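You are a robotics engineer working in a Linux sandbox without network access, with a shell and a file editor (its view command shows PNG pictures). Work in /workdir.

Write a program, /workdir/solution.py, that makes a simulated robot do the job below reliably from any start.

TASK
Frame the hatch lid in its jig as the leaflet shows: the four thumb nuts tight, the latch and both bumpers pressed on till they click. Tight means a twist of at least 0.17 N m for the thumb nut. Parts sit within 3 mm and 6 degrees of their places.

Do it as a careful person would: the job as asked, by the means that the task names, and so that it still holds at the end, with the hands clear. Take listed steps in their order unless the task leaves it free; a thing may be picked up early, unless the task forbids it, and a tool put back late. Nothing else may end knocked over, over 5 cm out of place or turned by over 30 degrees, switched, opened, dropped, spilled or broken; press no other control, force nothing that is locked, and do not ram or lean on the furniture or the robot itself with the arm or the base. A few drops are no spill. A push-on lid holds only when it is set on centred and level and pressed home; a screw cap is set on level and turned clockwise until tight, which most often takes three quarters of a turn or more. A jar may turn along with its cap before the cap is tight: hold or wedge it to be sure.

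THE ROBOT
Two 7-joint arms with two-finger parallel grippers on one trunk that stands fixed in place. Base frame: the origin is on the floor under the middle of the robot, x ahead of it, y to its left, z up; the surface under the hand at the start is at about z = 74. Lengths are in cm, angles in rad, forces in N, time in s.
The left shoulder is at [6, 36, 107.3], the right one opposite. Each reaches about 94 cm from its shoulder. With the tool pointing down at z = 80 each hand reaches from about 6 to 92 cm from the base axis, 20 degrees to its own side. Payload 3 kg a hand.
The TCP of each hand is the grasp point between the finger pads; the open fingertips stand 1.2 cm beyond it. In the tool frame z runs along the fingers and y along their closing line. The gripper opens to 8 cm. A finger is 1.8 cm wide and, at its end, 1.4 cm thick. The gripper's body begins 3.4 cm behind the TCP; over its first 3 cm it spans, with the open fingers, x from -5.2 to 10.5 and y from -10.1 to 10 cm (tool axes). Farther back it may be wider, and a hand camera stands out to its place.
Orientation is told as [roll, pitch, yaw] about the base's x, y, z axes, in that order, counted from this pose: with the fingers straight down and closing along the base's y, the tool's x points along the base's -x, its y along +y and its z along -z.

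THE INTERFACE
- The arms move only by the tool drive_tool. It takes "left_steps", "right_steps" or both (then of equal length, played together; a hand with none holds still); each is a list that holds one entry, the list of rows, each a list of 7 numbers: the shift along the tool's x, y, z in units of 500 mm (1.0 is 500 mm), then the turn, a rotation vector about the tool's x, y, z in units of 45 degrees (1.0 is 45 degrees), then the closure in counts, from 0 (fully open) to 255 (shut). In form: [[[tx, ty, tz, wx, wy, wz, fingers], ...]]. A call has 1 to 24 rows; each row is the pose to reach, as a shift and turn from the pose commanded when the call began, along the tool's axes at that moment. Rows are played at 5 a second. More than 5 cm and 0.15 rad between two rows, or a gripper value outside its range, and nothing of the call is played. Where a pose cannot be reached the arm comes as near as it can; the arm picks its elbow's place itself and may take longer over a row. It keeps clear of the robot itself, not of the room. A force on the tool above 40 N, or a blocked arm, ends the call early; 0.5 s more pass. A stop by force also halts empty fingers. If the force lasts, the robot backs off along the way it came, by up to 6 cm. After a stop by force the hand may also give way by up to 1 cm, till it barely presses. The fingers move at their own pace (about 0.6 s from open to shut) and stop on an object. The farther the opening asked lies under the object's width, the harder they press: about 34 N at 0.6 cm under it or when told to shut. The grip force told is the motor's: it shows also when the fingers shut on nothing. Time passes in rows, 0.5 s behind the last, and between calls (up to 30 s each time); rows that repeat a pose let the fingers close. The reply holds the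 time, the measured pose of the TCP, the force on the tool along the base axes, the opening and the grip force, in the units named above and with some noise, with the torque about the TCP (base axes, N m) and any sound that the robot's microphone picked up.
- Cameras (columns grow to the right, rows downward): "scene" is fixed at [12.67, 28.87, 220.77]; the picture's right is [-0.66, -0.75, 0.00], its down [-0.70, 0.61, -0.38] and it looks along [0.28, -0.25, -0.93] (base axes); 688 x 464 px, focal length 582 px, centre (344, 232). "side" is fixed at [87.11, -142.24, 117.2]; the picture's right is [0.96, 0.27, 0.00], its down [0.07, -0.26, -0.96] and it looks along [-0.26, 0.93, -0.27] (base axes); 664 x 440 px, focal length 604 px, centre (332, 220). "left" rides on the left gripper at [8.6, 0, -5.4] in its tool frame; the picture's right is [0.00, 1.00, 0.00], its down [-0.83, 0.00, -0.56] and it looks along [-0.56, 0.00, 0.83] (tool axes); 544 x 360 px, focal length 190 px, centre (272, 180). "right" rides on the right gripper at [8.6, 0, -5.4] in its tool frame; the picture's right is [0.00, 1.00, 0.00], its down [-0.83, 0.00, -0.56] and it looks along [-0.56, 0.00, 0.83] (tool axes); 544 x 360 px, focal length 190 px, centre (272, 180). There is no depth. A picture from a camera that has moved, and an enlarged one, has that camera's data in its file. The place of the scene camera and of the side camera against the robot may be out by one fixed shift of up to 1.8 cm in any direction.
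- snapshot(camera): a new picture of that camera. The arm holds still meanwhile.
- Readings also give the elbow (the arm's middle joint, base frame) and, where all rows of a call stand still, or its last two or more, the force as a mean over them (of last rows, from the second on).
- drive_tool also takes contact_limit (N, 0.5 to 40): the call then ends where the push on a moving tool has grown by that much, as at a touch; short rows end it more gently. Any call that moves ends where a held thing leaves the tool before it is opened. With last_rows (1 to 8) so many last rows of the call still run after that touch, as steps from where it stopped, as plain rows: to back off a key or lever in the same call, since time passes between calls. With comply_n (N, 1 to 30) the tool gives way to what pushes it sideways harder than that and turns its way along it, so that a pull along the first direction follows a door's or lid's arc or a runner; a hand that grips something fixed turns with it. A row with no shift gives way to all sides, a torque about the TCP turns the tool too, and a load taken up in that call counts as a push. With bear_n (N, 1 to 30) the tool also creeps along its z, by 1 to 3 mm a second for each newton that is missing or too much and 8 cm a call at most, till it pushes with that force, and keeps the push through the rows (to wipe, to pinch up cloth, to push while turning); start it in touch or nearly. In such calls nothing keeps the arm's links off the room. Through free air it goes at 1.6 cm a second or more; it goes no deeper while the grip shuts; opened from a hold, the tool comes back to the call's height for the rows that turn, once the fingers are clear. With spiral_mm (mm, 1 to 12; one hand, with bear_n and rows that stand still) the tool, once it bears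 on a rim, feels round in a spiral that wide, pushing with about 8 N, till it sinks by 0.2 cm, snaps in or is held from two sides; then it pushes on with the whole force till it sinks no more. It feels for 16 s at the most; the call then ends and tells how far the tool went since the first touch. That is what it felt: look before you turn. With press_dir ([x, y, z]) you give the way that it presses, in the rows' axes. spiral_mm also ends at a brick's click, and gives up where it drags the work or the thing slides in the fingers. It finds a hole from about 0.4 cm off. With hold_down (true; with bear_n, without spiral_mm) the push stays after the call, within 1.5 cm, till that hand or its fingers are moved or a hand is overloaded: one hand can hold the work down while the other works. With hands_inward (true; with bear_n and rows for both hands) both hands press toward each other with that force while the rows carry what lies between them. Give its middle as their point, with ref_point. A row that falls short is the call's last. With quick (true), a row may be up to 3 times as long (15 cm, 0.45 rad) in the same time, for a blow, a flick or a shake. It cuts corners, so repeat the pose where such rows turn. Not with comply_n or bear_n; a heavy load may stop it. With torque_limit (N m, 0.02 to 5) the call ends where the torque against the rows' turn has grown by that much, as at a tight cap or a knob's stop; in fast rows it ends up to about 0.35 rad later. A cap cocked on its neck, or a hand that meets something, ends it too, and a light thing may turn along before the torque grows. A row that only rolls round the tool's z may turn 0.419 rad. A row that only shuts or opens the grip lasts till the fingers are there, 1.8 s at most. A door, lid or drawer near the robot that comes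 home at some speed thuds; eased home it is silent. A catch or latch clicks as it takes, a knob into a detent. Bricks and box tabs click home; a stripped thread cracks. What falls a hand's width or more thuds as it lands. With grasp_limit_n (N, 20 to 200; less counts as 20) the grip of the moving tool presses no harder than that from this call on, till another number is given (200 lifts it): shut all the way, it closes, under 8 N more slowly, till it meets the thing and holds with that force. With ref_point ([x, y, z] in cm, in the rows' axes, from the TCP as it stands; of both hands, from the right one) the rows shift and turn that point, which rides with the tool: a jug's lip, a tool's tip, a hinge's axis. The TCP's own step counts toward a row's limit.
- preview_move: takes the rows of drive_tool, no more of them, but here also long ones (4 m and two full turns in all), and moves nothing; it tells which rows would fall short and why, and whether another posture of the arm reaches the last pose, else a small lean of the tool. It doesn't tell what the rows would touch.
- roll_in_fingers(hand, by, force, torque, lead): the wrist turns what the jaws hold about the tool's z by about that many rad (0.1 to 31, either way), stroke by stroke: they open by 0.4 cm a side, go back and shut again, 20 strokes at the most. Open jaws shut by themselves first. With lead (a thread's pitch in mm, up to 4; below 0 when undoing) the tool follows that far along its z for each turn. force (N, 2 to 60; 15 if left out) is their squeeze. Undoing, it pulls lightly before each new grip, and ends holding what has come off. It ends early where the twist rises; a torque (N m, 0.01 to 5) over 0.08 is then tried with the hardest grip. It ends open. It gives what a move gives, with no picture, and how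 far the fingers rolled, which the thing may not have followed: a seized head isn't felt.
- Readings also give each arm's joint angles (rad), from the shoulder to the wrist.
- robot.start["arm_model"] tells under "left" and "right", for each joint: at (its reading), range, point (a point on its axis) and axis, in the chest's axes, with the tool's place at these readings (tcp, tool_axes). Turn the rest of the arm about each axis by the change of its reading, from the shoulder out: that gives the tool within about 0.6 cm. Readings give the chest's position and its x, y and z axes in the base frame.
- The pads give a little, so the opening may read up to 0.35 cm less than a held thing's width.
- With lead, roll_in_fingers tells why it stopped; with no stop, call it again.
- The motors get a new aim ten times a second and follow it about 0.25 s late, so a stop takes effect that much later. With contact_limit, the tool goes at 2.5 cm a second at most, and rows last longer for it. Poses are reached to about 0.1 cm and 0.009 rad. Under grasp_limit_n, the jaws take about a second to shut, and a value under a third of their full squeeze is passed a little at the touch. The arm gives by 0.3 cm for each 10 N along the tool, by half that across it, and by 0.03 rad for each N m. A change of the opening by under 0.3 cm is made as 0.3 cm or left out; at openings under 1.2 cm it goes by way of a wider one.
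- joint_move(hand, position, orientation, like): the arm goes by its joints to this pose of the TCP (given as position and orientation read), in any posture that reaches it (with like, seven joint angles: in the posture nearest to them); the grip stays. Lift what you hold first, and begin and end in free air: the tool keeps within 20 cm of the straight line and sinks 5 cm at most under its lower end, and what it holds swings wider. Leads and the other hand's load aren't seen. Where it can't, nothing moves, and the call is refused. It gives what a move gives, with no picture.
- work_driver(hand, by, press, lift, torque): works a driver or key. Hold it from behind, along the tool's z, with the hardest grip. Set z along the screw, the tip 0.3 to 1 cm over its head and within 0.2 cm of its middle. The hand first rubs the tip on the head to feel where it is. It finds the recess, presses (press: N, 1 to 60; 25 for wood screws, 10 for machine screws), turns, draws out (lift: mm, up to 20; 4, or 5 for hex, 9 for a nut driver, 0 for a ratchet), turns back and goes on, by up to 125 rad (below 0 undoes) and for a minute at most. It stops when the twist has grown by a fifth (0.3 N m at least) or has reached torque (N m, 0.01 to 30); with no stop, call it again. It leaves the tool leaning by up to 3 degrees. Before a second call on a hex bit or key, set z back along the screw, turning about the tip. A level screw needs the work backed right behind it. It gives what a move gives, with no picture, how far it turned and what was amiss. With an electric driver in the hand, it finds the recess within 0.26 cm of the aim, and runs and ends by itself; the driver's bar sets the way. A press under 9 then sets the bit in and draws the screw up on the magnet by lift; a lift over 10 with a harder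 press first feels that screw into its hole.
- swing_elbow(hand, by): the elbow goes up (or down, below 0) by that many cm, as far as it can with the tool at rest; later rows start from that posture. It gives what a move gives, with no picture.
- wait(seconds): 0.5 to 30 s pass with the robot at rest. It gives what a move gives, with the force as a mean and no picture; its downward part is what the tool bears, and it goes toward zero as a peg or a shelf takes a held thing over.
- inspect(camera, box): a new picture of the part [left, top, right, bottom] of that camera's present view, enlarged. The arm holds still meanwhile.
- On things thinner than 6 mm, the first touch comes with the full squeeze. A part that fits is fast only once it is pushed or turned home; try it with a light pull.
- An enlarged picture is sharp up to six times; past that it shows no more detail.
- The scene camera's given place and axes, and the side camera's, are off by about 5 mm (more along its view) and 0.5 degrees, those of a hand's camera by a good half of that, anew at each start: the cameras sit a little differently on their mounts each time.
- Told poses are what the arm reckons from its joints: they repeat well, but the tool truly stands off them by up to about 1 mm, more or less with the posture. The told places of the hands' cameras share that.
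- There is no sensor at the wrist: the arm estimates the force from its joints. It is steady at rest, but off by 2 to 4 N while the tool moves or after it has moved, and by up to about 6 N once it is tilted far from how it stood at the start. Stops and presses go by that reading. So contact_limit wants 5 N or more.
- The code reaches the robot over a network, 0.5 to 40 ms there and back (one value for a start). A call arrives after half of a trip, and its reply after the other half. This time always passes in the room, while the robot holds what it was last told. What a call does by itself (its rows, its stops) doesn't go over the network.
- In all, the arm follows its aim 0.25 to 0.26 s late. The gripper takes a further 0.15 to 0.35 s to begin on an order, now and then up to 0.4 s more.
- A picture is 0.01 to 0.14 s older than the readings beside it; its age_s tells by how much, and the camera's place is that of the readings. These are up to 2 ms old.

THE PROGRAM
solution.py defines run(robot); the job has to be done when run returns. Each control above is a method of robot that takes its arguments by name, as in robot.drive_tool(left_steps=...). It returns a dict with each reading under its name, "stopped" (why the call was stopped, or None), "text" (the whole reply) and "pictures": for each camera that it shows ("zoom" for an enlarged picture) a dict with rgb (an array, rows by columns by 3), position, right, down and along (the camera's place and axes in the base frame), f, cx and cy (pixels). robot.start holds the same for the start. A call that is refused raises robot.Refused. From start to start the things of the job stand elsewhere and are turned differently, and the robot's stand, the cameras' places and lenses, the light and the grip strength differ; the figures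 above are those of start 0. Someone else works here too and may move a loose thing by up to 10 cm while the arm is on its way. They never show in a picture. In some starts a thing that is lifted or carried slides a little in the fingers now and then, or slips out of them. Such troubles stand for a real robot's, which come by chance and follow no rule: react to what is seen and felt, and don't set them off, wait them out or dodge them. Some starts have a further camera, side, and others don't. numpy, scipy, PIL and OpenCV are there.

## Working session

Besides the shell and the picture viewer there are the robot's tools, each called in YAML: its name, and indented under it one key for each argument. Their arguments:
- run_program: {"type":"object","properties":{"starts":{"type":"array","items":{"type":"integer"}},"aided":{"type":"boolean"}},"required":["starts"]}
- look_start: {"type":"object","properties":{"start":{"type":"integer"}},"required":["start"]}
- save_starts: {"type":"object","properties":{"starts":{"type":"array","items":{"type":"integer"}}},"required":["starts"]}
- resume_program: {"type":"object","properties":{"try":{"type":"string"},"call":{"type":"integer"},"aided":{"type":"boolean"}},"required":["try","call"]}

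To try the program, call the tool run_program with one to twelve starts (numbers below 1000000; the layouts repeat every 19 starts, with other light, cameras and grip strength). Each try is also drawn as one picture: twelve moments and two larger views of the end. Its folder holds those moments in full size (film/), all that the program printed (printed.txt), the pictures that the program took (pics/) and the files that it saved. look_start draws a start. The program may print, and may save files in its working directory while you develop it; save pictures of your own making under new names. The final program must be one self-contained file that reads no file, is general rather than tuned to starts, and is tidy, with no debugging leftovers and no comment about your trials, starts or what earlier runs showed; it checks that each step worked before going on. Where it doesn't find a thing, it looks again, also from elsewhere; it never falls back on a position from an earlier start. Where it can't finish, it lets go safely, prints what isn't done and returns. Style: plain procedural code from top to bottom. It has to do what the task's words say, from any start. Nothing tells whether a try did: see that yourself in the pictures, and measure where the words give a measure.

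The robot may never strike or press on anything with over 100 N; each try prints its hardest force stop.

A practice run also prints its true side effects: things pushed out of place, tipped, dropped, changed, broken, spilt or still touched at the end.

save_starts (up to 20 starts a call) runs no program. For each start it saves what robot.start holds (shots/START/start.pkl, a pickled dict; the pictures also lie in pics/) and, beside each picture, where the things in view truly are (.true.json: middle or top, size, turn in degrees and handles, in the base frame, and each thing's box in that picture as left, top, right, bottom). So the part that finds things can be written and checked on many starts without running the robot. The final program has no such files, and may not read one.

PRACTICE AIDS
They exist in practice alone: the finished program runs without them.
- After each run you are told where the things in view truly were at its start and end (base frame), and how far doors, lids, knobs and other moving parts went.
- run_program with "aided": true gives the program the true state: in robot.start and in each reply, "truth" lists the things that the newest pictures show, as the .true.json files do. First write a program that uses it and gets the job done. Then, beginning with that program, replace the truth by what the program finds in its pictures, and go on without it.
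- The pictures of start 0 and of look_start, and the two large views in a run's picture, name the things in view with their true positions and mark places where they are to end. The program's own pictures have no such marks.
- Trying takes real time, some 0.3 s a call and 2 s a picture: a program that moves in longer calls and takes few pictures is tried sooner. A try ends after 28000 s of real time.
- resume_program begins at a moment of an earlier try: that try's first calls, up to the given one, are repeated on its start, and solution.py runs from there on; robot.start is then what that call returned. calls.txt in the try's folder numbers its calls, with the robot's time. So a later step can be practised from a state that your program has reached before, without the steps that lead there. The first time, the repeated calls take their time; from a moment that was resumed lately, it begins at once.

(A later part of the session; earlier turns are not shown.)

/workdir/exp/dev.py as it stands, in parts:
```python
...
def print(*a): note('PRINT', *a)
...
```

View /tmp/m.png

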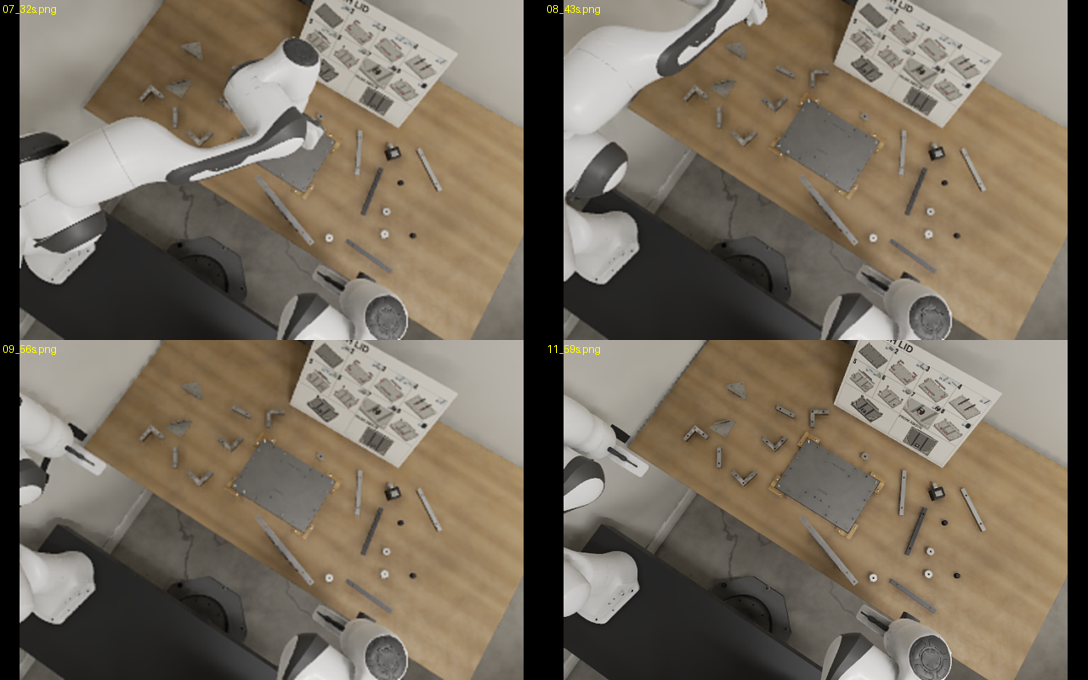

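```bash
cd /workdir && grep -l leant runs/02*/log.txt; grep -c "out of reach" runs/022*/log.txt | tr '\n' ' '; echo; for s in 73 74; do echo == $s; grep PRINT runs/023_start$s/log.txt | sed 's/PRINT //; s/ [0-9]*s\]/]/' | cut -c1-130 | awk '{printf "%s | ", $0} END {print ""}' | sed 's/fitted: /+/g' | cut -c1-5200; done
```

```text
runs/023_start86/log.txt
runs/022_start58/log.txt:0 runs/022_start59/log.txt:0 runs/022_start60/log.txt:0 runs/022_start62/log.txt:0 runs/022_start63/log.txt:0 runs/022_start64/log.txt:0 runs/022_start67/log.txt:0 runs/022_start68/log.txt:0 runs/022_start69/log.txt:0 runs/022_start70/log.txt:0 runs/022_start71/log.txt:0 runs/022_start72/log.txt:0 
== 73
[89] surveyed wall 62.694 {} | [102] DROP bracket | [119] hunt bracket [60.2, 22.8, 77.8] -> [62.82, 26.9, 73.98, 0.01, -0.01, -1.87] 0.66 | [140] +bracket | [150] DROP bracket | [167] hunt bracket [62.4, 24.7, 77.2] -> [65.73, 28.95, 73.97, 0.02, -0.02, -2.15] 0.66 | [184] +bracket | [196] DROP bracket | [214] hunt bracket [66.2, 21.3, 77.2] -> [66.17, 25.64, 74.02, 0.0, 0.01, 1.08] 0.7 | [232] +bracket | [257] +bracket | [268] DROP short tube | [285] hunt short tube [65.4, 19.0, 77.1] -> [72.81, 20.69, 75.93, 1.19, -0.01, 0.01] 0.44 | [301] hunt short tube [64.4, 17.1, 74.0] -> [72.7, 19.46, 75.14, 0.27, -0.0, -0.0] 0.39 | [317] hunt short tube [65.0, 14.5, 74.0] -> [64.33, 20.54, 73.98, -0.01, 0.01, 0.08] 0.51 | [333] hunt short tube [65.0, 31.8, 74.0] -> [72.26, 19.71, 75.6, -0.41, -0.0, 0.0] 0.44 | [348] hunt short tube [82.0, 14.5, 74.0] -> [89.91, 13.81, 75.99, 0.97, -0.27, 1.46] 0.52 | [363] hunt short tube [48.0, 14.5, 74.0] -> [58.58, 17.82, 75.13, 0.01, -0.1, 3.14] 0.37 | [380] hunt short tube [82.0, 31.8, 74.0] -> [74.32, 20.28, 74.27, -0.98, -0.01, 3.14] 0.5 | [395] hunt short tube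 [48.0, 31.8, 74.0] -> [59.81, 19.79, 73.97, -0.67, 0.25, -2.83] 0.61 | [397] the short tube is not where it was | [415] hunt short tube [59.8, 19.8, 74.0] -> [63.17, 20.17, 74.11, -0.26, -0.01, 0.08] 0.44 | [431] hunt short tube [59.4, 18.1, 74.0] -> [71.94, 19.36, 75.03, 0.15, -0.0, -0.0] 0.4 | [447] hunt short tube [65.5, 14.7, 74.0] -> [62.61, 20.39, 74.04, -0.0, 0.01, 0.09] 0.39 | [463] hunt short tube [48.5, 14.7, 74.0] -> [58.35, 18.08, 75.56, 0.08, -0.32, 2.98] 0.37 | [480] hunt short tube [65.5, 32.0, 74.0] -> [71.86, 19.74, 75.63, -0.42, 0.01, -0.0] 0.44 | [496] hunt short tube [48.5, 32.0, 74.0] -> [58.02, 18.77, 75.34, 0.75, -0.11, 3.01] 0.45 | [514] hunt short tube [65.5, -2.6, 74.0] -> [72.53, -7.36, 75.75, 1.13, 0.05, -0.02] 0.43 | [531] hunt short tube [82.5, 14.7, 74.0] -> [89.99, 13.92, 75.9, 0.98, -0.23, 1.43] 0.58 | [534] the short tube is not where it was | [551] hunt short tube [90.0, 13.9, 75.9] -> [88.89, 14.04, 76.47, 1.74, -0.28, 1.5] 0.54 | [553] the short tube is not where it was | [571] hunt short tube [88.9, 14.0, 76.5] -> [88.97, 14.08, 76.83, 1.74, -0.31, 1.49] 0.55 | [573] the short tube is not where it was | [573] GAVE UP the short tube took too many tries | [591] DROP long tube | [609] hunt long tube [67.9, -9.6, 78.1] -> [69.11, -11.94, 74.01, -0.0, -0.0, 0.06] 0.69 | [648] +long tube | [660] DROP long tube | [677] hunt long tube [78.3, -7.8, 78.1] -> [80.1, -14.85, 73.95, -0.02, 0.0, 0.35] 0.73 | [706] +long tube | [719] DROP rib | [736] hunt rib [65.7, -19.1, 77.0] -> [64.81, -22.87, 73.9, 0.01, -0.0, 0.05] 0.87 | [764] +rib | [776] DROP rib | [793] hunt rib [65.0, -13.6, 77.1] -> [64.6, -15.48, 74.39, 0.03, -0.06, 1.18] 0.82 | [824] +rib | [846] DROP hinge | [863] hunt hinge [73.7, 5.4, 78.0] -> [69.74, 6.71, 76.14, 0.0, 0.0, 0.08]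 0.73 | [906] +hinge | [917] DROP gusset | [934] hunt gusset [55.7, 23.8, 77.8] -> [53.63, 28.24, 73.95, 0.0, -0.01, -1.39] 0.87 | [960] +gusset | [987] hunt gusset [68.6, 55.9, 74.0] -> [74.71, 56.71, 73.95, -0.01, -0.0, 1.24] 0.82 | [1010] hunt gusset [67.9, 56.2, 74.0] -> [70.56, 56.71, 73.96, -0.01, -0.0, 1.67] 0.85 | [1038] DROP gusset | [1055] hunt gusset [54.0, -6.0, 77.8] -> [48.73, -3.58, 73.9, 0.0, 0.0, 0.0] 0.82 | [1082] +gusset | [1096] +nut | [1108] DROP nut | [1125] hunt nut [74.7, -8.5, 78.1] -> [74.89, -11.23, 75.12, -0.33, 1.56, -1.65] 0.56 | [1150] hunt nut [84.0, -15.9, 74.2] -> [84.61, -16.09, 75.13, 0.19, 1.56, -0.17] 0.47 | [1166] hunt nut [82.3, -15.0, 74.0] -> [84.52, -16.05, 75.29, 2.68, 1.45, 2.34] 0.5 | [1182] hunt nut [81.3, -17.4, 74.0] -> [84.56, -16.1, 75.19, -1.72, 1.51, -2.08] 0.46 | [1198] hunt nut [81.3, -0.0, 74.0] -> [72.3, 2.33, 75.37, 0.03, 1.31, 0.01] 0.47 | [1213] hunt nut [81.3, -34.7, 74.0] -> [75.1, -24.07, 74.02, 0.0, -0.01, 0.01] 0.55 | [1223] DROP nut | [1240] hunt nut [75.0, -9.0, 78.2] -> [84.63, -16.13, 75.09, 0.17, 1.52, -0.18] 0.55 | [1261] hunt nut [78.3, -10.0, 75.1] -> [79.71, -15.83, 74.43, -0.08, 0.97, 0.27] 0.62 | [1284] hunt nut [84.0, -16.0, 74.2] -> [75.86, -12.91, 75.06, 1.19, 1.56, 1.55] 0.5 | [1297] hunt nut [85.8, -18.8, 74.0] -> [75.95, -13.03, 75.12, 0.52, 1.54, 0.88] 0.51 | [1311] hunt nut [84.9, -21.1, 74.0] -> [84.65, -15.9, 75.08, -0.46, 1.51, -0.4] 0.51 | [1327] hunt nut [84.9, -3.7, 74.0] -> [75.89, -13.06, 75.1, -2.76, 1.56, -2.39] 0.55 | [1351] hunt nut [84.1, -15.9, 74.5] -> [78.72, -17.87, 75.69, 3.13, -0.03, 3.14] 0.59 | [1376] hunt nut [83.9, -18.9, 75.9] -> [86.32, -18.8, 75.71, 3.11, -0.02, -3.1] 0.65 | [1401] hunt nut [84.0, -18.9, 75.7] -> [82.74, -19.18, 74.35, 0.39, 0.92, 0.52] 0.63 | [1422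] hunt nut [78.0, -18.8, 74.4] -> [79.25, -18.81, 74.36, 0.01, 0.94, -0.06] 0.56 | [1445] hunt nut [84.0, -19.0, 74.2] -> [85.69, -13.57, 75.07, 0.12, 1.48, -0.33] 0.47 | [1459] hunt nut [85.1, -16.8, 74.0] -> [85.55, -13.53, 75.42, -2.91, 1.41, 3.03] 0.45 | [1473] hunt nut [86.1, -17.5, 74.0] -> [84.64, -18.94, 75.11, -0.01, 1.49, 0.07] 0.49 | [1486] hunt nut [85.1, -34.1, 74.0] -> [84.68, -35.62, 75.99, 0.27, 0.93, -0.03] 0.46 | [1503] hunt nut [68.1, -16.8, 74.0] -> [57.0, -7.9
== 74
[86] surveyed wall 62.746 {} | [98] DROP bracket | [115] hunt bracket [66.1, 47.1, 77.2] -> [63.62, 50.48, 73.91, 0.0, -0.0, -1.89] 0.74 | [134] +bracket | [145] DROP bracket | [162] hunt bracket [57.6, 29.5, 78.0] -> [57.47, 30.99, 74.78, -0.15, -0.05, -1.19] 0.66 | [186] +bracket | [197] DROP bracket | [214] hunt bracket [52.8, 38.2, 77.1] -> [53.34, 39.83, 73.9, 0.0, -0.01, -0.25] 0.69 | [235] +bracket | [254] +bracket | [264] DROP short tube | [281] hunt short tube [63.6, 29.9, 77.3] -> [59.9, 29.97, 75.99, 1.02, -0.0, -0.0] 0.47 | [297] hunt short tube [66.1, 30.8, 73.9] -> [59.34, 29.44, 75.09, -0.18, -0.03, 3.12] 0.43 | [313] hunt short tube [68.5, 27.3, 73.9] -> [72.7, 29.1, 74.8, 0.06, 0.01, 3.13] 0.36 | [329] hunt short tube [51.5, 27.3, 73.9] -> [59.6, 29.37, 75.28, -1.82, 0.19, -0.05] 0.56 | [329] no way was found to get at the short tube | [345] hunt short tube [59.6, 29.4, 75.3] -> [60.52, 30.41, 74.71, 1.08, 0.07, -0.08] 0.53 | [348] the short tube is not where it was | [365] hunt short tube [60.5, 30.4, 74.7] -> [60.54, 30.33, 74.62, 0.96, 0.06, -0.06] 0.52 | [368] the short tube is not where it was | [385] hunt short tube [60.5, 30.3, 74.6] -> [60.51, 30.22, 74.32, 1.03, 0.24, -0.18] 0.5 | [402] hunt short tube [63.1, 29.0, 73.9] -> [71.96, 30.26, 74.65, -1.08, -0.01, 3.13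] 0.53 | [405] the short tube is not where it was | [405] GAVE UP the short tube took too many tries | [420] DROP long tube | [437] hunt long tube [71.9, 2.9, 78.0] -> [70.5, -0.09, 75.55, 0.22, -0.21, 0.67] 0.76 | [468] +long tube | [479] DROP long tube | [496] hunt long tube [83.3, -15.7, 77.4] -> [83.54, -19.25, 73.93, 0.0, -0.0, 1.39] 0.71 | [524] +long tube | [536] DROP rib | [557] hunt rib [67.3, 2.9, 78.0] -> [68.02, -2.54, 73.97, -0.04, -0.0, 0.11] 0.81 | [586] +rib | [616] DROP rib | [633] hunt rib [65.8, 9.8, 77.2] -> [65.99, 9.68, 74.82, 0.01, 0.0, 2.36] 0.73 | [662] hunt rib [65.5, 8.9, 74.8] -> [65.54, 8.96, 74.8, -0.01, -0.0, 1.57] 0.73 | [691] hunt rib [65.6, 9.0, 74.8] -> [65.6, 9.01, 74.8, -0.01, -0.0, 1.57] 0.72 | [720] hunt rib [65.5, 9.0, 74.8] -> [65.56, 8.97, 74.79, -0.01, 0.0, 1.57] 0.73 | [753] hunt rib [65.5, 9.0, 74.8] -> [65.55, 9.03, 74.79, -0.01, 0.0, 1.57] 0.73 | [782] hunt rib [65.5, 9.0, 74.8] -> [65.54, 9.01, 74.83, -0.0, 0.0, 1.57] 0.71 | [811] hunt rib [65.5, 9.0, 74.8] -> [65.57, 9.0, 74.79, -0.01, 0.0, 1.57] 0.73 | [840] hunt rib [65.5, 9.0, 74.8] -> [65.57, 9.02, 74.79, -0.01, 0.0, 1.58] 0.73 | [872] hunt rib [65.5, 9.0, 74.8] -> [65.57, 9.02, 74.79, -0.01, 0.0, 1.57] 0.73 | [902] hunt rib [65.6, 9.0, 74.8] -> [65.59, 8.93, 74.73, -0.01, 0.0, 1.56] 0.71 | [931] hunt rib [65.5, 9.0, 74.8] -> [65.6, 8.92, 74.79, -0.01, 0.0, 1.57] 0.72 | [962] hunt rib [65.5, 8.9, 74.8] -> [65.55, 8.81, 74.81, -0.01, 0.0, 1.57] 0.73 | [995] hunt rib [65.5, 9.0, 74.8] -> [65.62, 9.0, 74.82, -0.0, 0.0, 1.57] 0.7 | [1024] hunt rib [65.5, 9.1, 74.8] -> [65.59, 9.03, 74.81, -0.01, 0.0, 1.57] 0.72 | [1054] hunt rib [65.6, 9.0, 74.8] -> [65.58, 8.96, 74.78, -0.01, -0.0, 1.57] 0.73 | [1087] hunt rib [65.6, 9.0, 74.8] -> [65.64, 9.07, 74.79, -0.01, 0.0, 1.57] 0.73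 | [1116] hunt rib [65.5, 9.0, 74.8] -> [65.53, 9.01, 74.75, -0.01, -0.0, 1.57] 0.72 | [1146] hunt rib [65.5, 9.0, 74.8] -> [65.56, 8.98, 74.8, -0.0, 0.0, 1.57] 0.72 | [1175] hunt rib [65.5, 9.0, 74.8] -> [65.53, 8.91, 74.81, -0.01, -0.0, 1.57] 0.73 | [1205] hunt rib [65.6, 9.0, 74.8] -> [65.58, 8.9, 74.81, -0.01, 0.0, 1.57] 0.73 | [1234] hunt rib [65.5, 9.0, 74.8] -> [65.56, 8.98, 74.79, 0.0, 0.0, 1.57] 0.71 | [1263] hunt rib [65.5, 9.0, 74.8] -> [65.59, 9.0, 74.82, -0.01, 0.0, 1.57] 0.73 | [1293] hunt rib [65.5, 9.0, 74.8] -> [65.48, 9.01, 74.77, -0.01, 0.0, 1.58] 0.72 | [1323] hunt rib [65.5, 9.0, 74.8] -> [65.48, 8.93, 74.78, 0.01, 0.0, 1.57] 0.71 | [1352] hunt rib [65.5, 9.0, 74.8] -> [65.55, 8.93, 74.8, -0.01, -0.0, 1.57] 0.73 | [1381] hunt rib [65.5, 9.0, 74.8] -> [65.57, 8.96, 74.75, -0.02, 0.0, 1.58] 0.7 | [1411] hunt rib [65.4, 9.0, 74.8] -> [65.54, 8.93, 74.81, -0.01, 0.0, 1.57] 0.73 | [1440] hunt rib [65.5, 9.0, 74.8] -> [65.56, 9.01, 74.79, -0.01, -0.0, 1.56] 0.71 | [1455] GAVE UP the rib took too many tries | [1471] DROP hinge | [1489] hunt hinge [73.9, 14.2, 78.0] -> [69.63, 11.61, 76.02, -0.0, 0.0, -0.0] 0.78 | [1531] +hinge | [1542] DROP gusset | [1560] hunt gusset [62.2, 34.2, 77.1] -> [65.0, 39.13, 73.89, 0.01, 0.0, -1.44] 0.85 | [1593] +gusset | [1615] DROP gusset | [1632] hunt gusset [62.1, 8.6, 77.3] -> [64.87, 12.51, 76.05, 0.0, -0.0, 0.35] 0.71 | [1661] +gusset | [1671] DROP nut | [1689] hunt nut [74.1, 27.0, 78.1] -> [71.37, 24.05, 74.85, -0.02, -0.01, 0.0] 0.68 | [1717] +nut | [1732] +nut | [1744] DROP nut | [1761] hunt nut [59.0, 17.3, 77.5] -> [59.23, 9.93, 75.27, 0.11, 0.95, 2.0] 0.67 | [1761] no way was found to get at the nut | [1777] hunt nut [59.2, 9.9, 75.3] -> [59.22, 9.96, 75.33, -0.51, 0.86, 1.22] 0.68 | [1777] no way was found to get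 at the nut | [1793] hunt nut [59.2, 10.0, 75.3] -> [59.29, 9.96, 75.33, 0.11, 0.97, 2.01] 0.67 | [1793] no way was found to get at the nut | [1809] hunt nut [59.3, 10.0, 75.3] -> [56.98, 2.15, 76.9, -0.02, 0.01, -0.0] 0.7 | [1825] +nut | [1837] DROP nut | [1854] hunt nut [67.6, -5.3, 
```

```bash
cd /workdir && for s in 75 76 80; do echo == $s; grep PRINT runs/023_start$s/log.txt | sed 's/PRINT //; s/ [0-9]*s\]/]/' | python3 -c "
import sys,re
L=[l.strip() for l in sys.stdin]
# split in episodes
ep=[];cur=[]
for l in L:
    cur.append(l)
    if 'fitted:' in l or 'GAVE' in l: ep.append(cur);cur=[]
for e in ep:
    if len(e)<=3 and 'fitted' in e[-1]: continue
    s=[re.sub(r'hunt [a-z ]+\[.*?\] -> ','H',x) for x in e]
    print(' | '.join(s[:7]+(['...%d'%len(s)]+s[-1:] if len(s)>7 else []))[:700])
"; done
```

```text
== 75
[90] surveyed wall 62.805 {} | [102] DROP bracket | [119] H[56.84, 21.53, 74.0, 0.01, -0.01, -0.53] 0.59 | [136] fitted: bracket
[366] DROP long tube | [384] H[62.7, -15.69, 75.24, -0.89, -0.08, -0.05] 0.53 | [386] the long tube is not where it was | [404] H[62.47, -15.15, 74.14, -1.2, -0.0, -0.0] 0.64 | [404] no way was found to get at the long tube | [420] H[59.91, -15.43, 74.62, 1.0, -0.01, -3.14] 0.57 | [420] no way was found to get at the long tube | ...16 | [484] GAVE UP the long tube took too many tries
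[498] DROP rib | [516] H[60.73, -15.14, 75.96, 1.77, -0.0, 3.14] 0.69 | [519] the rib is not where it was | [537] H[69.28, -19.08, 74.05, -0.01, 0.0, -0.03] 0.81 | [541] the fingers met something at the rib | [558] H[59.28, -16.36, 74.01, -0.02, 0.0, -3.13] 0.89 | [581] H[61.01, -14.38, 76.43, -0.13, -0.02, -0.01] 0.47 | ...14 | [662] GAVE UP the rib took too many tries
[680] DROP hinge | [698] H[54.13, -1.74, 75.69, -0.07, 0.05, 0.16] 0.41 | [714] H[52.32, 0.13, 76.54, -0.14, 1.23, 0.04] 0.54 | [722] the hinge is not where it was | [739] H[52.17, 0.14, 76.46, -0.17, 1.24, 0.02] 0.46 | [757] H[52.77, 1.04, 76.94, -0.05, 0.01, 0.18] 0.38 | [773] H[52.83, -3.44, 74.67, -0.05, -0.4, 0.19] 0.52 | ...52 | [1485] GAVE UP the hinge took too many tries
[1559] DROP gusset | [1578] H[72.67, 6.2, 75.52, -0.04, -0.43, 1.66] 0.66 | [1625] the gusset did not go on its pins | [1648] H[61.17, -8.5, 74.89, 0.0, -0.0, 0.78] 0.86 | [1690] the gusset did not go on its pins | [1710] H[59.47, -7.61, 74.87, 0.0, -0.0, 0.0] 0.83 | [1737] fitted: gusset
[1747] DROP nut | [1764] H[52.9, -19.82, 74.05, -0.0, -0.01, 0.0] 0.7 | [1775] DROP nut | [1792] H[46.06, -14.98, 75.63, -3.01, 0.1, -3.13] 0.6 | [1824] H[42.5, -14.75, 75.77, -3.12, 0.01, -3.14] 0.67 | [1856] H[42.54, -15.15, 75.77, -3.13, -0.0, 3.14] 0.67 | [1888] H[42.11, -15.01, 75.78, -3.13, -0.02, 3.14] 0.66 | ...22 | [2327] fitted: nut
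[2451] DROP latch | [2474] H[60.55, -13.97, 76.2, 0.25, 0.15, -0.65] 0.7 | [2486] DROP latch | [2510] H[57.26, -4.19, 75.04, -0.01, -0.01, -0.1] 0.75 | [2541] fitted: latch
[2555] DROP bumper | [2578] H[64.55, -13.04, 78.64, -2.79, 1.27, 1.93] 0.39 | [2599] H[64.22, -13.43, 78.28, -0.31, 1.36, -1.84] 0.36 | [2620] H[63.81, -12.37, 75.76, -0.1, 1.46, -1.67] 0.47 | [2640] H[51.61, -16.88, 75.0, -0.05, 1.17, 2.81] 0.3 | [2659] H[72.89, -10.74, 74.9, -3.14, 1.47, 0.0] 0.35 | [2676] H[50.73, -14.94, 77.74, -3.1, 1.3, 1.63] 0.33 | ...31 | [3109] fitted: bumper
[3127] H[50.96, -0.22, 75.75, -3.02, 1.37, 0.11] 0.44 | [3144] H[49.71, -5.79, 75.36, -0.01, 1.5, -0.0] 0.42 | [3162] H[67.76, 15.36, 75.27, -3.1, 1.23, 1.64] 0.41 | [3179] H[87.15, -9.73, 76.84, -3.1, 1.39, 1.74] 0.41 | [3195] H[53.99, -13.95, 77.57, -0.17, 1.29, 1.38] 0.4 | [3211] H[86.72, 11.88, 78.12, -3.12, 1.32, 1.48] 0.38 | [3226] H[51.45, 14.95, 74.61, -0.35, 1.07, -0.39] 0.38 | ...93 | [4591] GAVE UP the bumper took too many tries
== 76
[89] surveyed wall 62.651 {} | [101] DROP bracket | [118] H[68.33, 15.45, 73.89, 0.01, -0.03, -2.19] 0.57 | [126] the bracket slipped out of the fingers | [143] H[66.99, 14.5, 73.87, 0.03, -0.04, -2.06] 0.58 | [154] DROP bracket | [171] H[65.35, 13.97, 75.4, -0.0, 0.27, -2.71] 0.67 | ...8 | [190] fitted: bracket
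[365] DROP short tube | [383] H[71.86, -16.12, 76.41, -1.79, 0.52, 1.49] 0.46 | [393] DROP short tube | [410] H[75.26, -8.32, 73.92, 0.01, -0.01, 0.61] 0.52 | [412] the short tube is not where it was | [429] H[75.29, -8.34, 73.93, 0.01, -0.0, 0.61] 0.53 | [457] H[75.65, -11.36, 74.58, 1.58, -0.01, 2.36] 0.68 | ...21 | [629] GAVE UP the short tube took too many tries
[635] the long tube is not where it was | [653] H[67.91, -25.62, 73.91, 0.01, 0.0, 3.05] 0.78 | [666] DROP long tube | [683] H[68.99, -15.77, 76.04, -0.1, 0.16, 2.48] 0.78 | [715] fitted: long tube
[781] DROP rib | [799] H[62.32, -16.14, 75.48, 0.0, 0.09, 3.13] 0.68 | [806] the fingers met something at the rib | [823] H[62.29, -16.16, 75.52, 0.01, -0.08, -0.01] 0.62 | [854] H[63.66, -7.89, 75.68, -0.02, 0.11, 1.53] 0.7 | [883] H[63.57, -7.92, 75.67, -0.02, 0.11, 1.55] 0.69 | [914] H[63.38, -7.95, 75.67, -0.02, 0.1, 1.55] 0.7 | ...29 | [1567] GAVE UP the rib took too many tries
[1585] DROP hinge | [1602] H[57.4, -4.42, 74.83, -0.0, 0.27, -0.01] 0.39 | [1618] H[58.29, -2.82, 76.82, 0.02, -0.65, -0.02] 0.44 | [1636] H[58.64, -2.82, 76.71, 0.02, -0.8, -0.01] 0.44 | [1652] H[57.83, -6.51, 77.19, -0.01, 0.39, 3.13] 0.4 | [1669] H[70.12, -5.38, 75.03, -0.0, -0.49, -3.13] 0.53 | [1674] the hinge is not where it was | ...36 | [2100] GAVE UP the hinge took too many tries
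[2227] DROP nut | [2245] H[62.58, -23.12, 75.61, 3.13, -0.02, -3.07] 0.6 | [2272] H[60.42, -24.26, 74.39, 0.04, 0.96, 2.25] 0.68 | [2298] H[61.06, -23.04, 73.99, -0.02, 0.01, 1.17] 0.62 | [2309] DROP nut | [2326] H[59.57, -25.7, 73.92, -0.02, 0.02, 0.02] 0.62 | [2336] DROP nut | ...9 | [2369] fitted: nut
[2430] DROP latch | [2449] H[63.93, -15.99, 75.65, -0.13, -0.31, -0.69] 0.71 | [2461] DROP latch | [2480] H[59.88, -8.61, 75.22, 0.03, 0.17, 0.11] 0.67 | [2496] the right hand met something | [2516] H[45.82, -5.43, 73.98, 0.01, 0.01, -1.59] 0.76 | [2540] fitted: latch
[2552] DROP bumper | [2569] H[54.49, -12.96, 74.9, -0.02, 0.02, -0.0] 0.73 | [2571] the bumper is not where it was | [2589] H[54.5, -12.96, 74.89, -0.01, 0.02, -0.0] 0.66 | [2591] the bumper is not where it was | [2609] H[54.5, -12.96, 74.92, -0.01, 0.01, -0.0] 0.68 | [2611] the bumper is not where it was | ...16 | [2690] GAVE UP the bumper took too many tries
== 80
[89] surveyed wall 62.694 {'bracket': [0.51, 0.48, 0.47]} | [101] DROP bracket | [118] H[65.03, 22.9, 73.95, -0.01, 0.0, -3.06] 0.56 | [135] fitted: bracket
[145] DROP bracket | [163] H[73.25, 22.94, 73.97, -0.0, -0.01, 2.72] 0.49 | [179] H[73.24, 23.02, 74.03, 0.01, 0.05, 2.73] 0.48 | [195] H[73.2, 23.03, 73.93, 0.03, -0.01, 2.73] 0.56 | [205] DROP bracket | [223] H[77.79, 37.21, 74.09, -0.02, 0.05, -2.76] 0.54 | [245] fitted: bracket
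[295] DROP short tube | [312] H[67.56, 15.28, 74.41, -1.28, 0.04, 3.13] 0.48 | [328] H[66.08, 14.88, 76.29, 0.22, -0.0, 3.14] 0.36 | [344] H[67.76, 15.11, 76.43, 1.12, -0.0, -0.0] 0.42 | [360] H[62.17, 17.11, 75.74, -1.42, -0.02, 2.98] 0.56 | [364] the short tube is not where it was | [382] H[62.22, 17.13, 75.02, -1.84, 0.01, 2.98] 0.6 | ...21 | [584] GAVE UP the short tube took too many tries
[596] DROP long tube | [613] H[70.76, -16.44, 74.72, 0.13, -0.08, 0.6] 0.66 | [642] H[64.06, -17.15, 74.06, 0.04, 0.0, 0.0] 0.61 | [671] H[64.01, -17.16, 74.06, 0.03, 0.0, -0.0] 0.61 | [701] H[64.02, -17.1, 74.05, 0.03, -0.0, 0.0] 0.61 | [731] H[64.02, -17.12, 74.04, 0.04, -0.0, -0.0] 0.6 | [753] H[64.1, -17.67, 74.07, 0.03, 0.0, -0.0] 0.71 | ...8 | [781] fitted: long tube
[794] DROP long tube | [811] H[75.1, 1.96, 73.95, 0.01, -0.0, 1.84] 0.58 | [833] H[75.83, 2.2, 74.08, -0.07, 0.0, 1.84] 0.65 | [861] fitted: long tube
[945] H[87.13, -25.15, 73.89, 0.01, -0.01, 2.74] 0.7 | [974] DROP rib | [995] H[48.03, 0.31, 76.43, 0.05, 0.04, 1.01] 0.75 | [1028] fitted: rib
[1044] DROP hinge | [1063] H[64.59, 0.47, 76.14, 0.0, 0.0, 0.02] 0.63 | [1104] the hinge was not seen in its seat | [1122] H[70.0, -0.03, 76.19, 0.0, 0.0, -0.0] 0.67 | [1122] fitted: hinge
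[1256] DROP nut | [1273] H[68.32, -18.01, 74.1, -0.03, -0.02, -0.03] 0.52 | [1284] DROP nut | [1301] H[48.23, -15.13, 74.09, 0.01, 0.0, -0.0] 0.53 | [1318] fitted: nut
[1328] DROP nut | [1346] H[69.02, -16.05, 74.57, -0.33, 0.98, -1.55] 0.66 | [1375] H[64.0, -20.9, 74.09, -0.01, 0.02, 2.36] 0.56 | [1389] fitted: nut
[1446] DROP latch | [1464] H[63.54, -8.56, 75.02, 0.0, -0.01, 0.59] 0.73 | [1474] DROP latch | [1491] H[57.6, -3.29, 75.11, 0.3, 0.02, -3.13] 0.33 | [1507] H[59.43, -2.04, 75.98, 0.01, 0.04, 1.78] 0.39 | [1523] H[58.71, -3.92, 76.18, 0.32, -0.8, -1.8] 0.41 | [1539] H[54.4, -3.21, 75.49, -0.03, -0.49, -3.11] 0.3 | ...74 | [2609] GAVE UP the latch took too many tries
[2619] DROP bumper | [2637] H[54.17, -11.21, 77.72, -2.11, -0.73, 2.61] 0.5 | [2653] H[54.16, -11.24, 77.72, -2.52, -0.95, 3.06] 0.52 | [2669] H[53.35, -11.98, 76.96, -0.02, 0.91, 0.69] 0.46 | [2684] H[54.23, -11.29, 77.58, -3.08, 1.13, 0.66] 0.61 | [2690] the fingers did not close on the bumper | [2708] H[54.17, -11.24, 77.68, 3.1, 1.1, 0.6] 0.54 | ...17 | [2805] GAVE UP the bumper took too many tries
```

```bash
cd /workdir && cat > ep.sh <<'EOF'
#!/bin/bash
# usage: ep.sh RUN [n] : troubled episodes of a run
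grep PRINT runs/$1/log.txt | sed 's/PRINT //; s/ [0-9]*s\]/]/' | N=${2:-7} FROM=${3:-0} python3 -c "
import sys,re,os
L=[l.strip() for l in sys.stdin]; n=int(os.environ['N'])
ep=[];cur=[]
for l in L:
    cur.append(l)
    if 'fitted:' in l or 'GAVE' in l: ep.append(cur);cur=[]
if cur: ep.append(cur)
for e in ep:
    if len(e)<=3 and 'fitted: ' in e[-1] and 'not f' not in e[-1] or int(e[0][1:e[0].index(']')])<int(os.environ['FROM']): continue
    s=[re.sub(r'hunt [a-z ]+\[.*?\] -> ','H',x) for x in e]
    print(' | '.join(s[:n]+(['...%d'%len(s)]+s[-1:] if len(s)>n else []))[:100*n])
"
EOF
chmod +x ep.sh; for s in 84 85; do echo == $s; ./ep.sh 023_start$s; done; echo == 73; ./ep.sh 023_start73 5 1500; echo == 74; ./ep.sh 023_start74 6 1830
```

```text
== 84
[88] surveyed wall 62.719 {} | [99] DROP bracket | [116] H[41.03, 23.61, 73.94, -0.0, -0.0, -0.07] 0.67 | [129] DROP bracket | [148] H[57.82, 18.93, 73.93, 0.0, -0.02, -2.78] 0.67 | [169] fitted: bracket
[563] DROP rib | [580] H[34.68, -12.03, 75.66, -0.14, -0.2, 0.6] 0.74 | [610] H[24.48, -8.88, 73.97, 0.01, -0.0, 1.58] 0.78 | [634] H[23.7, -8.92, 73.96, 0.01, -0.0, 1.58] 0.92 | [666] fitted: rib
[874] DROP nut | [891] H[54.11, -18.02, 75.7, 3.12, -0.02, -3.14] 0.69 | [919] H[51.31, -18.92, 74.51, -0.35, 0.95, 0.71] 0.71 | [947] H[51.89, -18.0, 74.03, -0.0, 0.01, 0.78] 0.69 | [958] DROP nut | [975] H[54.09, -23.59, 75.72, 3.11, -0.03, -3.14] 0.63 | [1002] H[56.72, -27.08, 74.47, 0.01, 0.99, -0.04] 0.67 | ...9 | [1044] fitted: nut
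[1055] DROP nut | [1072] H[49.4, -16.57, 74.49, 0.32, 0.9, 1.0] 0.69 | [1095] H[50.0, -16.63, 74.51, -0.24, 0.98, 0.49] 0.72 | [1115] H[50.87, -15.82, 74.88, -0.38, 1.18, 1.15] 0.45 | [1132] H[52.38, -14.62, 75.22, 1.61, 1.55, -0.91] 0.43 | [1148] H[51.33, -15.36, 76.25, -3.08, -0.05, 3.14] 0.41 | [1166] H[50.21, -16.17, 75.15, 0.18, 1.56, 0.79] 0.67 | ...25 | [1510] GAVE UP the nut took too many tries
[1523] DROP latch | [1540] H[49.64, -9.53, 74.9, 0.0, -0.0, 0.31] 0.77 | [1550] DROP latch | [1568] H[47.4, -6.16, 75.72, 0.38, -0.04, 0.12] 0.72 | [1590] fitted: latch
[1600] DROP bumper | [1617] H[40.42, -7.75, 74.94, 0.0, 0.0, -0.0] 0.72 | [1620] the bumper is not where it was | [1637] H[40.45, -7.75, 74.95, 0.0, 0.0, -0.0] 0.71 | [1639] the bumper is not where it was | [1656] H[40.43, -7.75, 74.94, 0.0, 0.01, 0.0] 0.74 | [1659] the bumper is not where it was | ...11 | [1724] fitted: bumper
[1784] not fitted: 3 x nut
== 85
[89] surveyed wall 62.719 {} | [102] DROP bracket | [119] H[72.33, 21.88, 74.94, -0.02, 0.0, -0.14] 0.61 | [141] fitted: bracket
[279] DROP short tube | [296] H[72.59, 23.59, 74.75, 0.42, 0.02, -3.14] 0.4 | [312] H[72.47, 25.04, 74.21, 1.02, 0.15, -0.1] 0.51 | [328] H[59.91, 27.32, 74.04, 0.02, 0.0, 0.21] 0.51 | [339] DROP short tube | [356] H[60.04, 36.03, 74.02, 0.01, -0.0, 3.13] 0.71 | [387] fitted: short tube
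[452] DROP long tube | [469] H[68.48, -2.55, 76.14, 0.04, -0.0, 1.98] 0.63 | [492] H[69.03, -2.29, 76.15, -0.0, 0.0, 1.98] 0.72 | [517] H[68.4, -2.61, 76.17, -0.0, 0.0, 1.98] 0.86 | [529] the long tube slipped out of the fingers | [546] H[71.15, 1.66, 75.7, 0.07, 0.11, 1.94] 0.76 | [574] fitted: long tube
[588] DROP long tube | [605] H[60.42, -10.78, 73.98, -0.0, 0.0, 0.96] 0.75 | [627] H[61.04, -11.19, 74.0, 0.0, -0.0, 0.96] 0.85 | [655] fitted: long tube
[733] DROP rib | [751] H[77.12, -0.61, 75.75, -0.04, 0.22, -0.05] 0.7 | [782] H[68.97, -7.39, 73.98, 0.01, -0.0, 0.01] 0.66 | [803] H[68.95, -7.87, 74.0, 0.01, -0.0, 0.0] 0.91 | [833] fitted: rib
[852] DROP hinge | [870] H[70.35, 13.34, 76.14, -0.0, 0.0, 0.67] 0.71 | [886] DROP hinge | [903] H[73.19, 11.38, 76.17, -0.0, -0.0, 0.3] 0.72 | [946] fitted: hinge
[1123] DROP nut | [1140] H[75.62, -10.78, 74.02, -0.01, 0.0, 0.0] 0.68 | [1150] the nut slipped out of the fingers | [1167] H[72.04, -27.47, 74.02, -0.01, -0.02, 0.0] 0.69 | [1185] fitted: nut
[1240] DROP latch | [1260] H[60.76, 8.69, 75.59, 0.0, 0.39, 0.28] 0.67 | [1271] DROP latch | [1288] H[60.24, 10.08, 75.09, 0.02, -0.01, -0.02] 0.66 | [1311] fitted: latch
[1324] DROP bumper | [1343] H[61.02, -2.51, 76.69, -0.25, 0.02, -0.04] 0.66 | [1366] H[60.99, -2.46, 76.67, -0.24, 0.05, -0.0] 0.72 | [1387] H[60.8, -2.52, 76.67, -0.29, 0.06, -0.01] 0.74 | [1408] H[60.82, -2.52, 76.66, -0.29, 0.04, -0.0] 0.76 | [1430] H[60.79, -2.76, 76.46, -0.01, -0.0, 0.0] 0.73 | [1455] fitted: bumper
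[1467] DROP bumper | [1486] H[60.94, 7.6, 76.04, -3.03, 1.37, 2.04] 0.44 | [1503] H[60.74, 7.02, 75.48, 0.18, 0.81, 0.11] 0.61 | [1503] no way was found to get at the bumper | [1519] H[60.78, 7.1, 75.51, 0.21, 0.8, 0.13] 0.57 | [1540] H[59.07, 7.03, 76.12, -0.32, 1.26, -0.21] 0.46 | [1556] H[60.08, 7.44, 76.35, -2.89, 0.58, -2.98] 0.55 | ...33 | [1934] GAVE UP the bumper took too many tries
[1936] not fitted: 1 x bumper
== 73
[1513] DROP latch | [1530] H[70.59, -4.89, 74.92, 0.01, -0.01, 0.08] 0.74 | [1540] DROP latch | [1562] H[62.38, 3.6, 75.0, 0.01, -0.02, -0.05] 0.74 | [1584] fitted: latch
[1596] DROP bumper | [1614] H[57.52, -11.3, 74.86, 3.14, 1.46, 1.63] 0.69 | [1643] H[60.15, -18.98, 74.08, -0.01, -0.03, 2.75] 0.68 | [1669] fitted: bumper
[1682] DROP bumper | [1700] H[48.99, 10.93, 75.45, 3.11, 0.02, 3.14] 0.77 | [1728] H[65.25, 14.42, 75.74, 0.0, 1.54, -1.56] 0.66 | [1755] H[66.37, 13.2, 75.77, -2.63, 1.5, 1.83] 0.7 | [1781] H[66.26, 13.77, 75.8, -2.75, 1.5, 1.97] 0.7 | ...18 | [2144] fitted: bumper
[2147] not fitted: 2 x short tube, 3 x nut
== 74
[1882] DROP latch | [1901] H[63.17, 9.23, 76.03, 0.04, -0.04, 1.61] 0.45 | [1917] H[63.1, 9.21, 76.09, 0.02, -0.03, 1.59] 0.46 | [1933] H[62.57, 9.15, 76.07, -0.03, 0.0, 1.63] 0.44 | [1949] H[58.31, 10.25, 76.32, 0.1, -0.5, 3.12] 0.32 | [1965] H[61.08, 30.98, 73.31, 0.03, -0.43, 1.55] 0.33 | ...56 | [2717] GAVE UP the latch took too many tries
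[2727] DROP bumper | [2746] H[59.13, 10.15, 76.68, -2.95, 0.98, 0.12] 0.42 | [2761] DROP bumper | [2778] H[60.03, 15.33, 76.43, -2.87, 0.19, -3.12] 0.73 | [2806] H[62.58, 14.51, 75.61, 0.1, 1.51, 0.14] 0.65 | [2831] H[62.65, 15.05, 74.95, -0.01, 0.01, -0.0] 0.68 | ...7 | [2856] fitted: bumper
[2868] DROP bumper | [2888] H[59.5, 10.63, 75.61, -2.31, 0.4, -3.11] 0.41 | [2891] the bumper is not where it was | [2908] H[43.97, 8.9, 74.82, 2.75, 1.49, 1.26] 0.71 | [2935] H[50.71, 6.03, 74.03, -0.01, 0.0, -0.0] 0.7 | [2961] the bumper did not click | ...8 | [3011] fitted: bumper
[3014] not fitted: 2 x short tube, 1 x rib, 1 x latch
```

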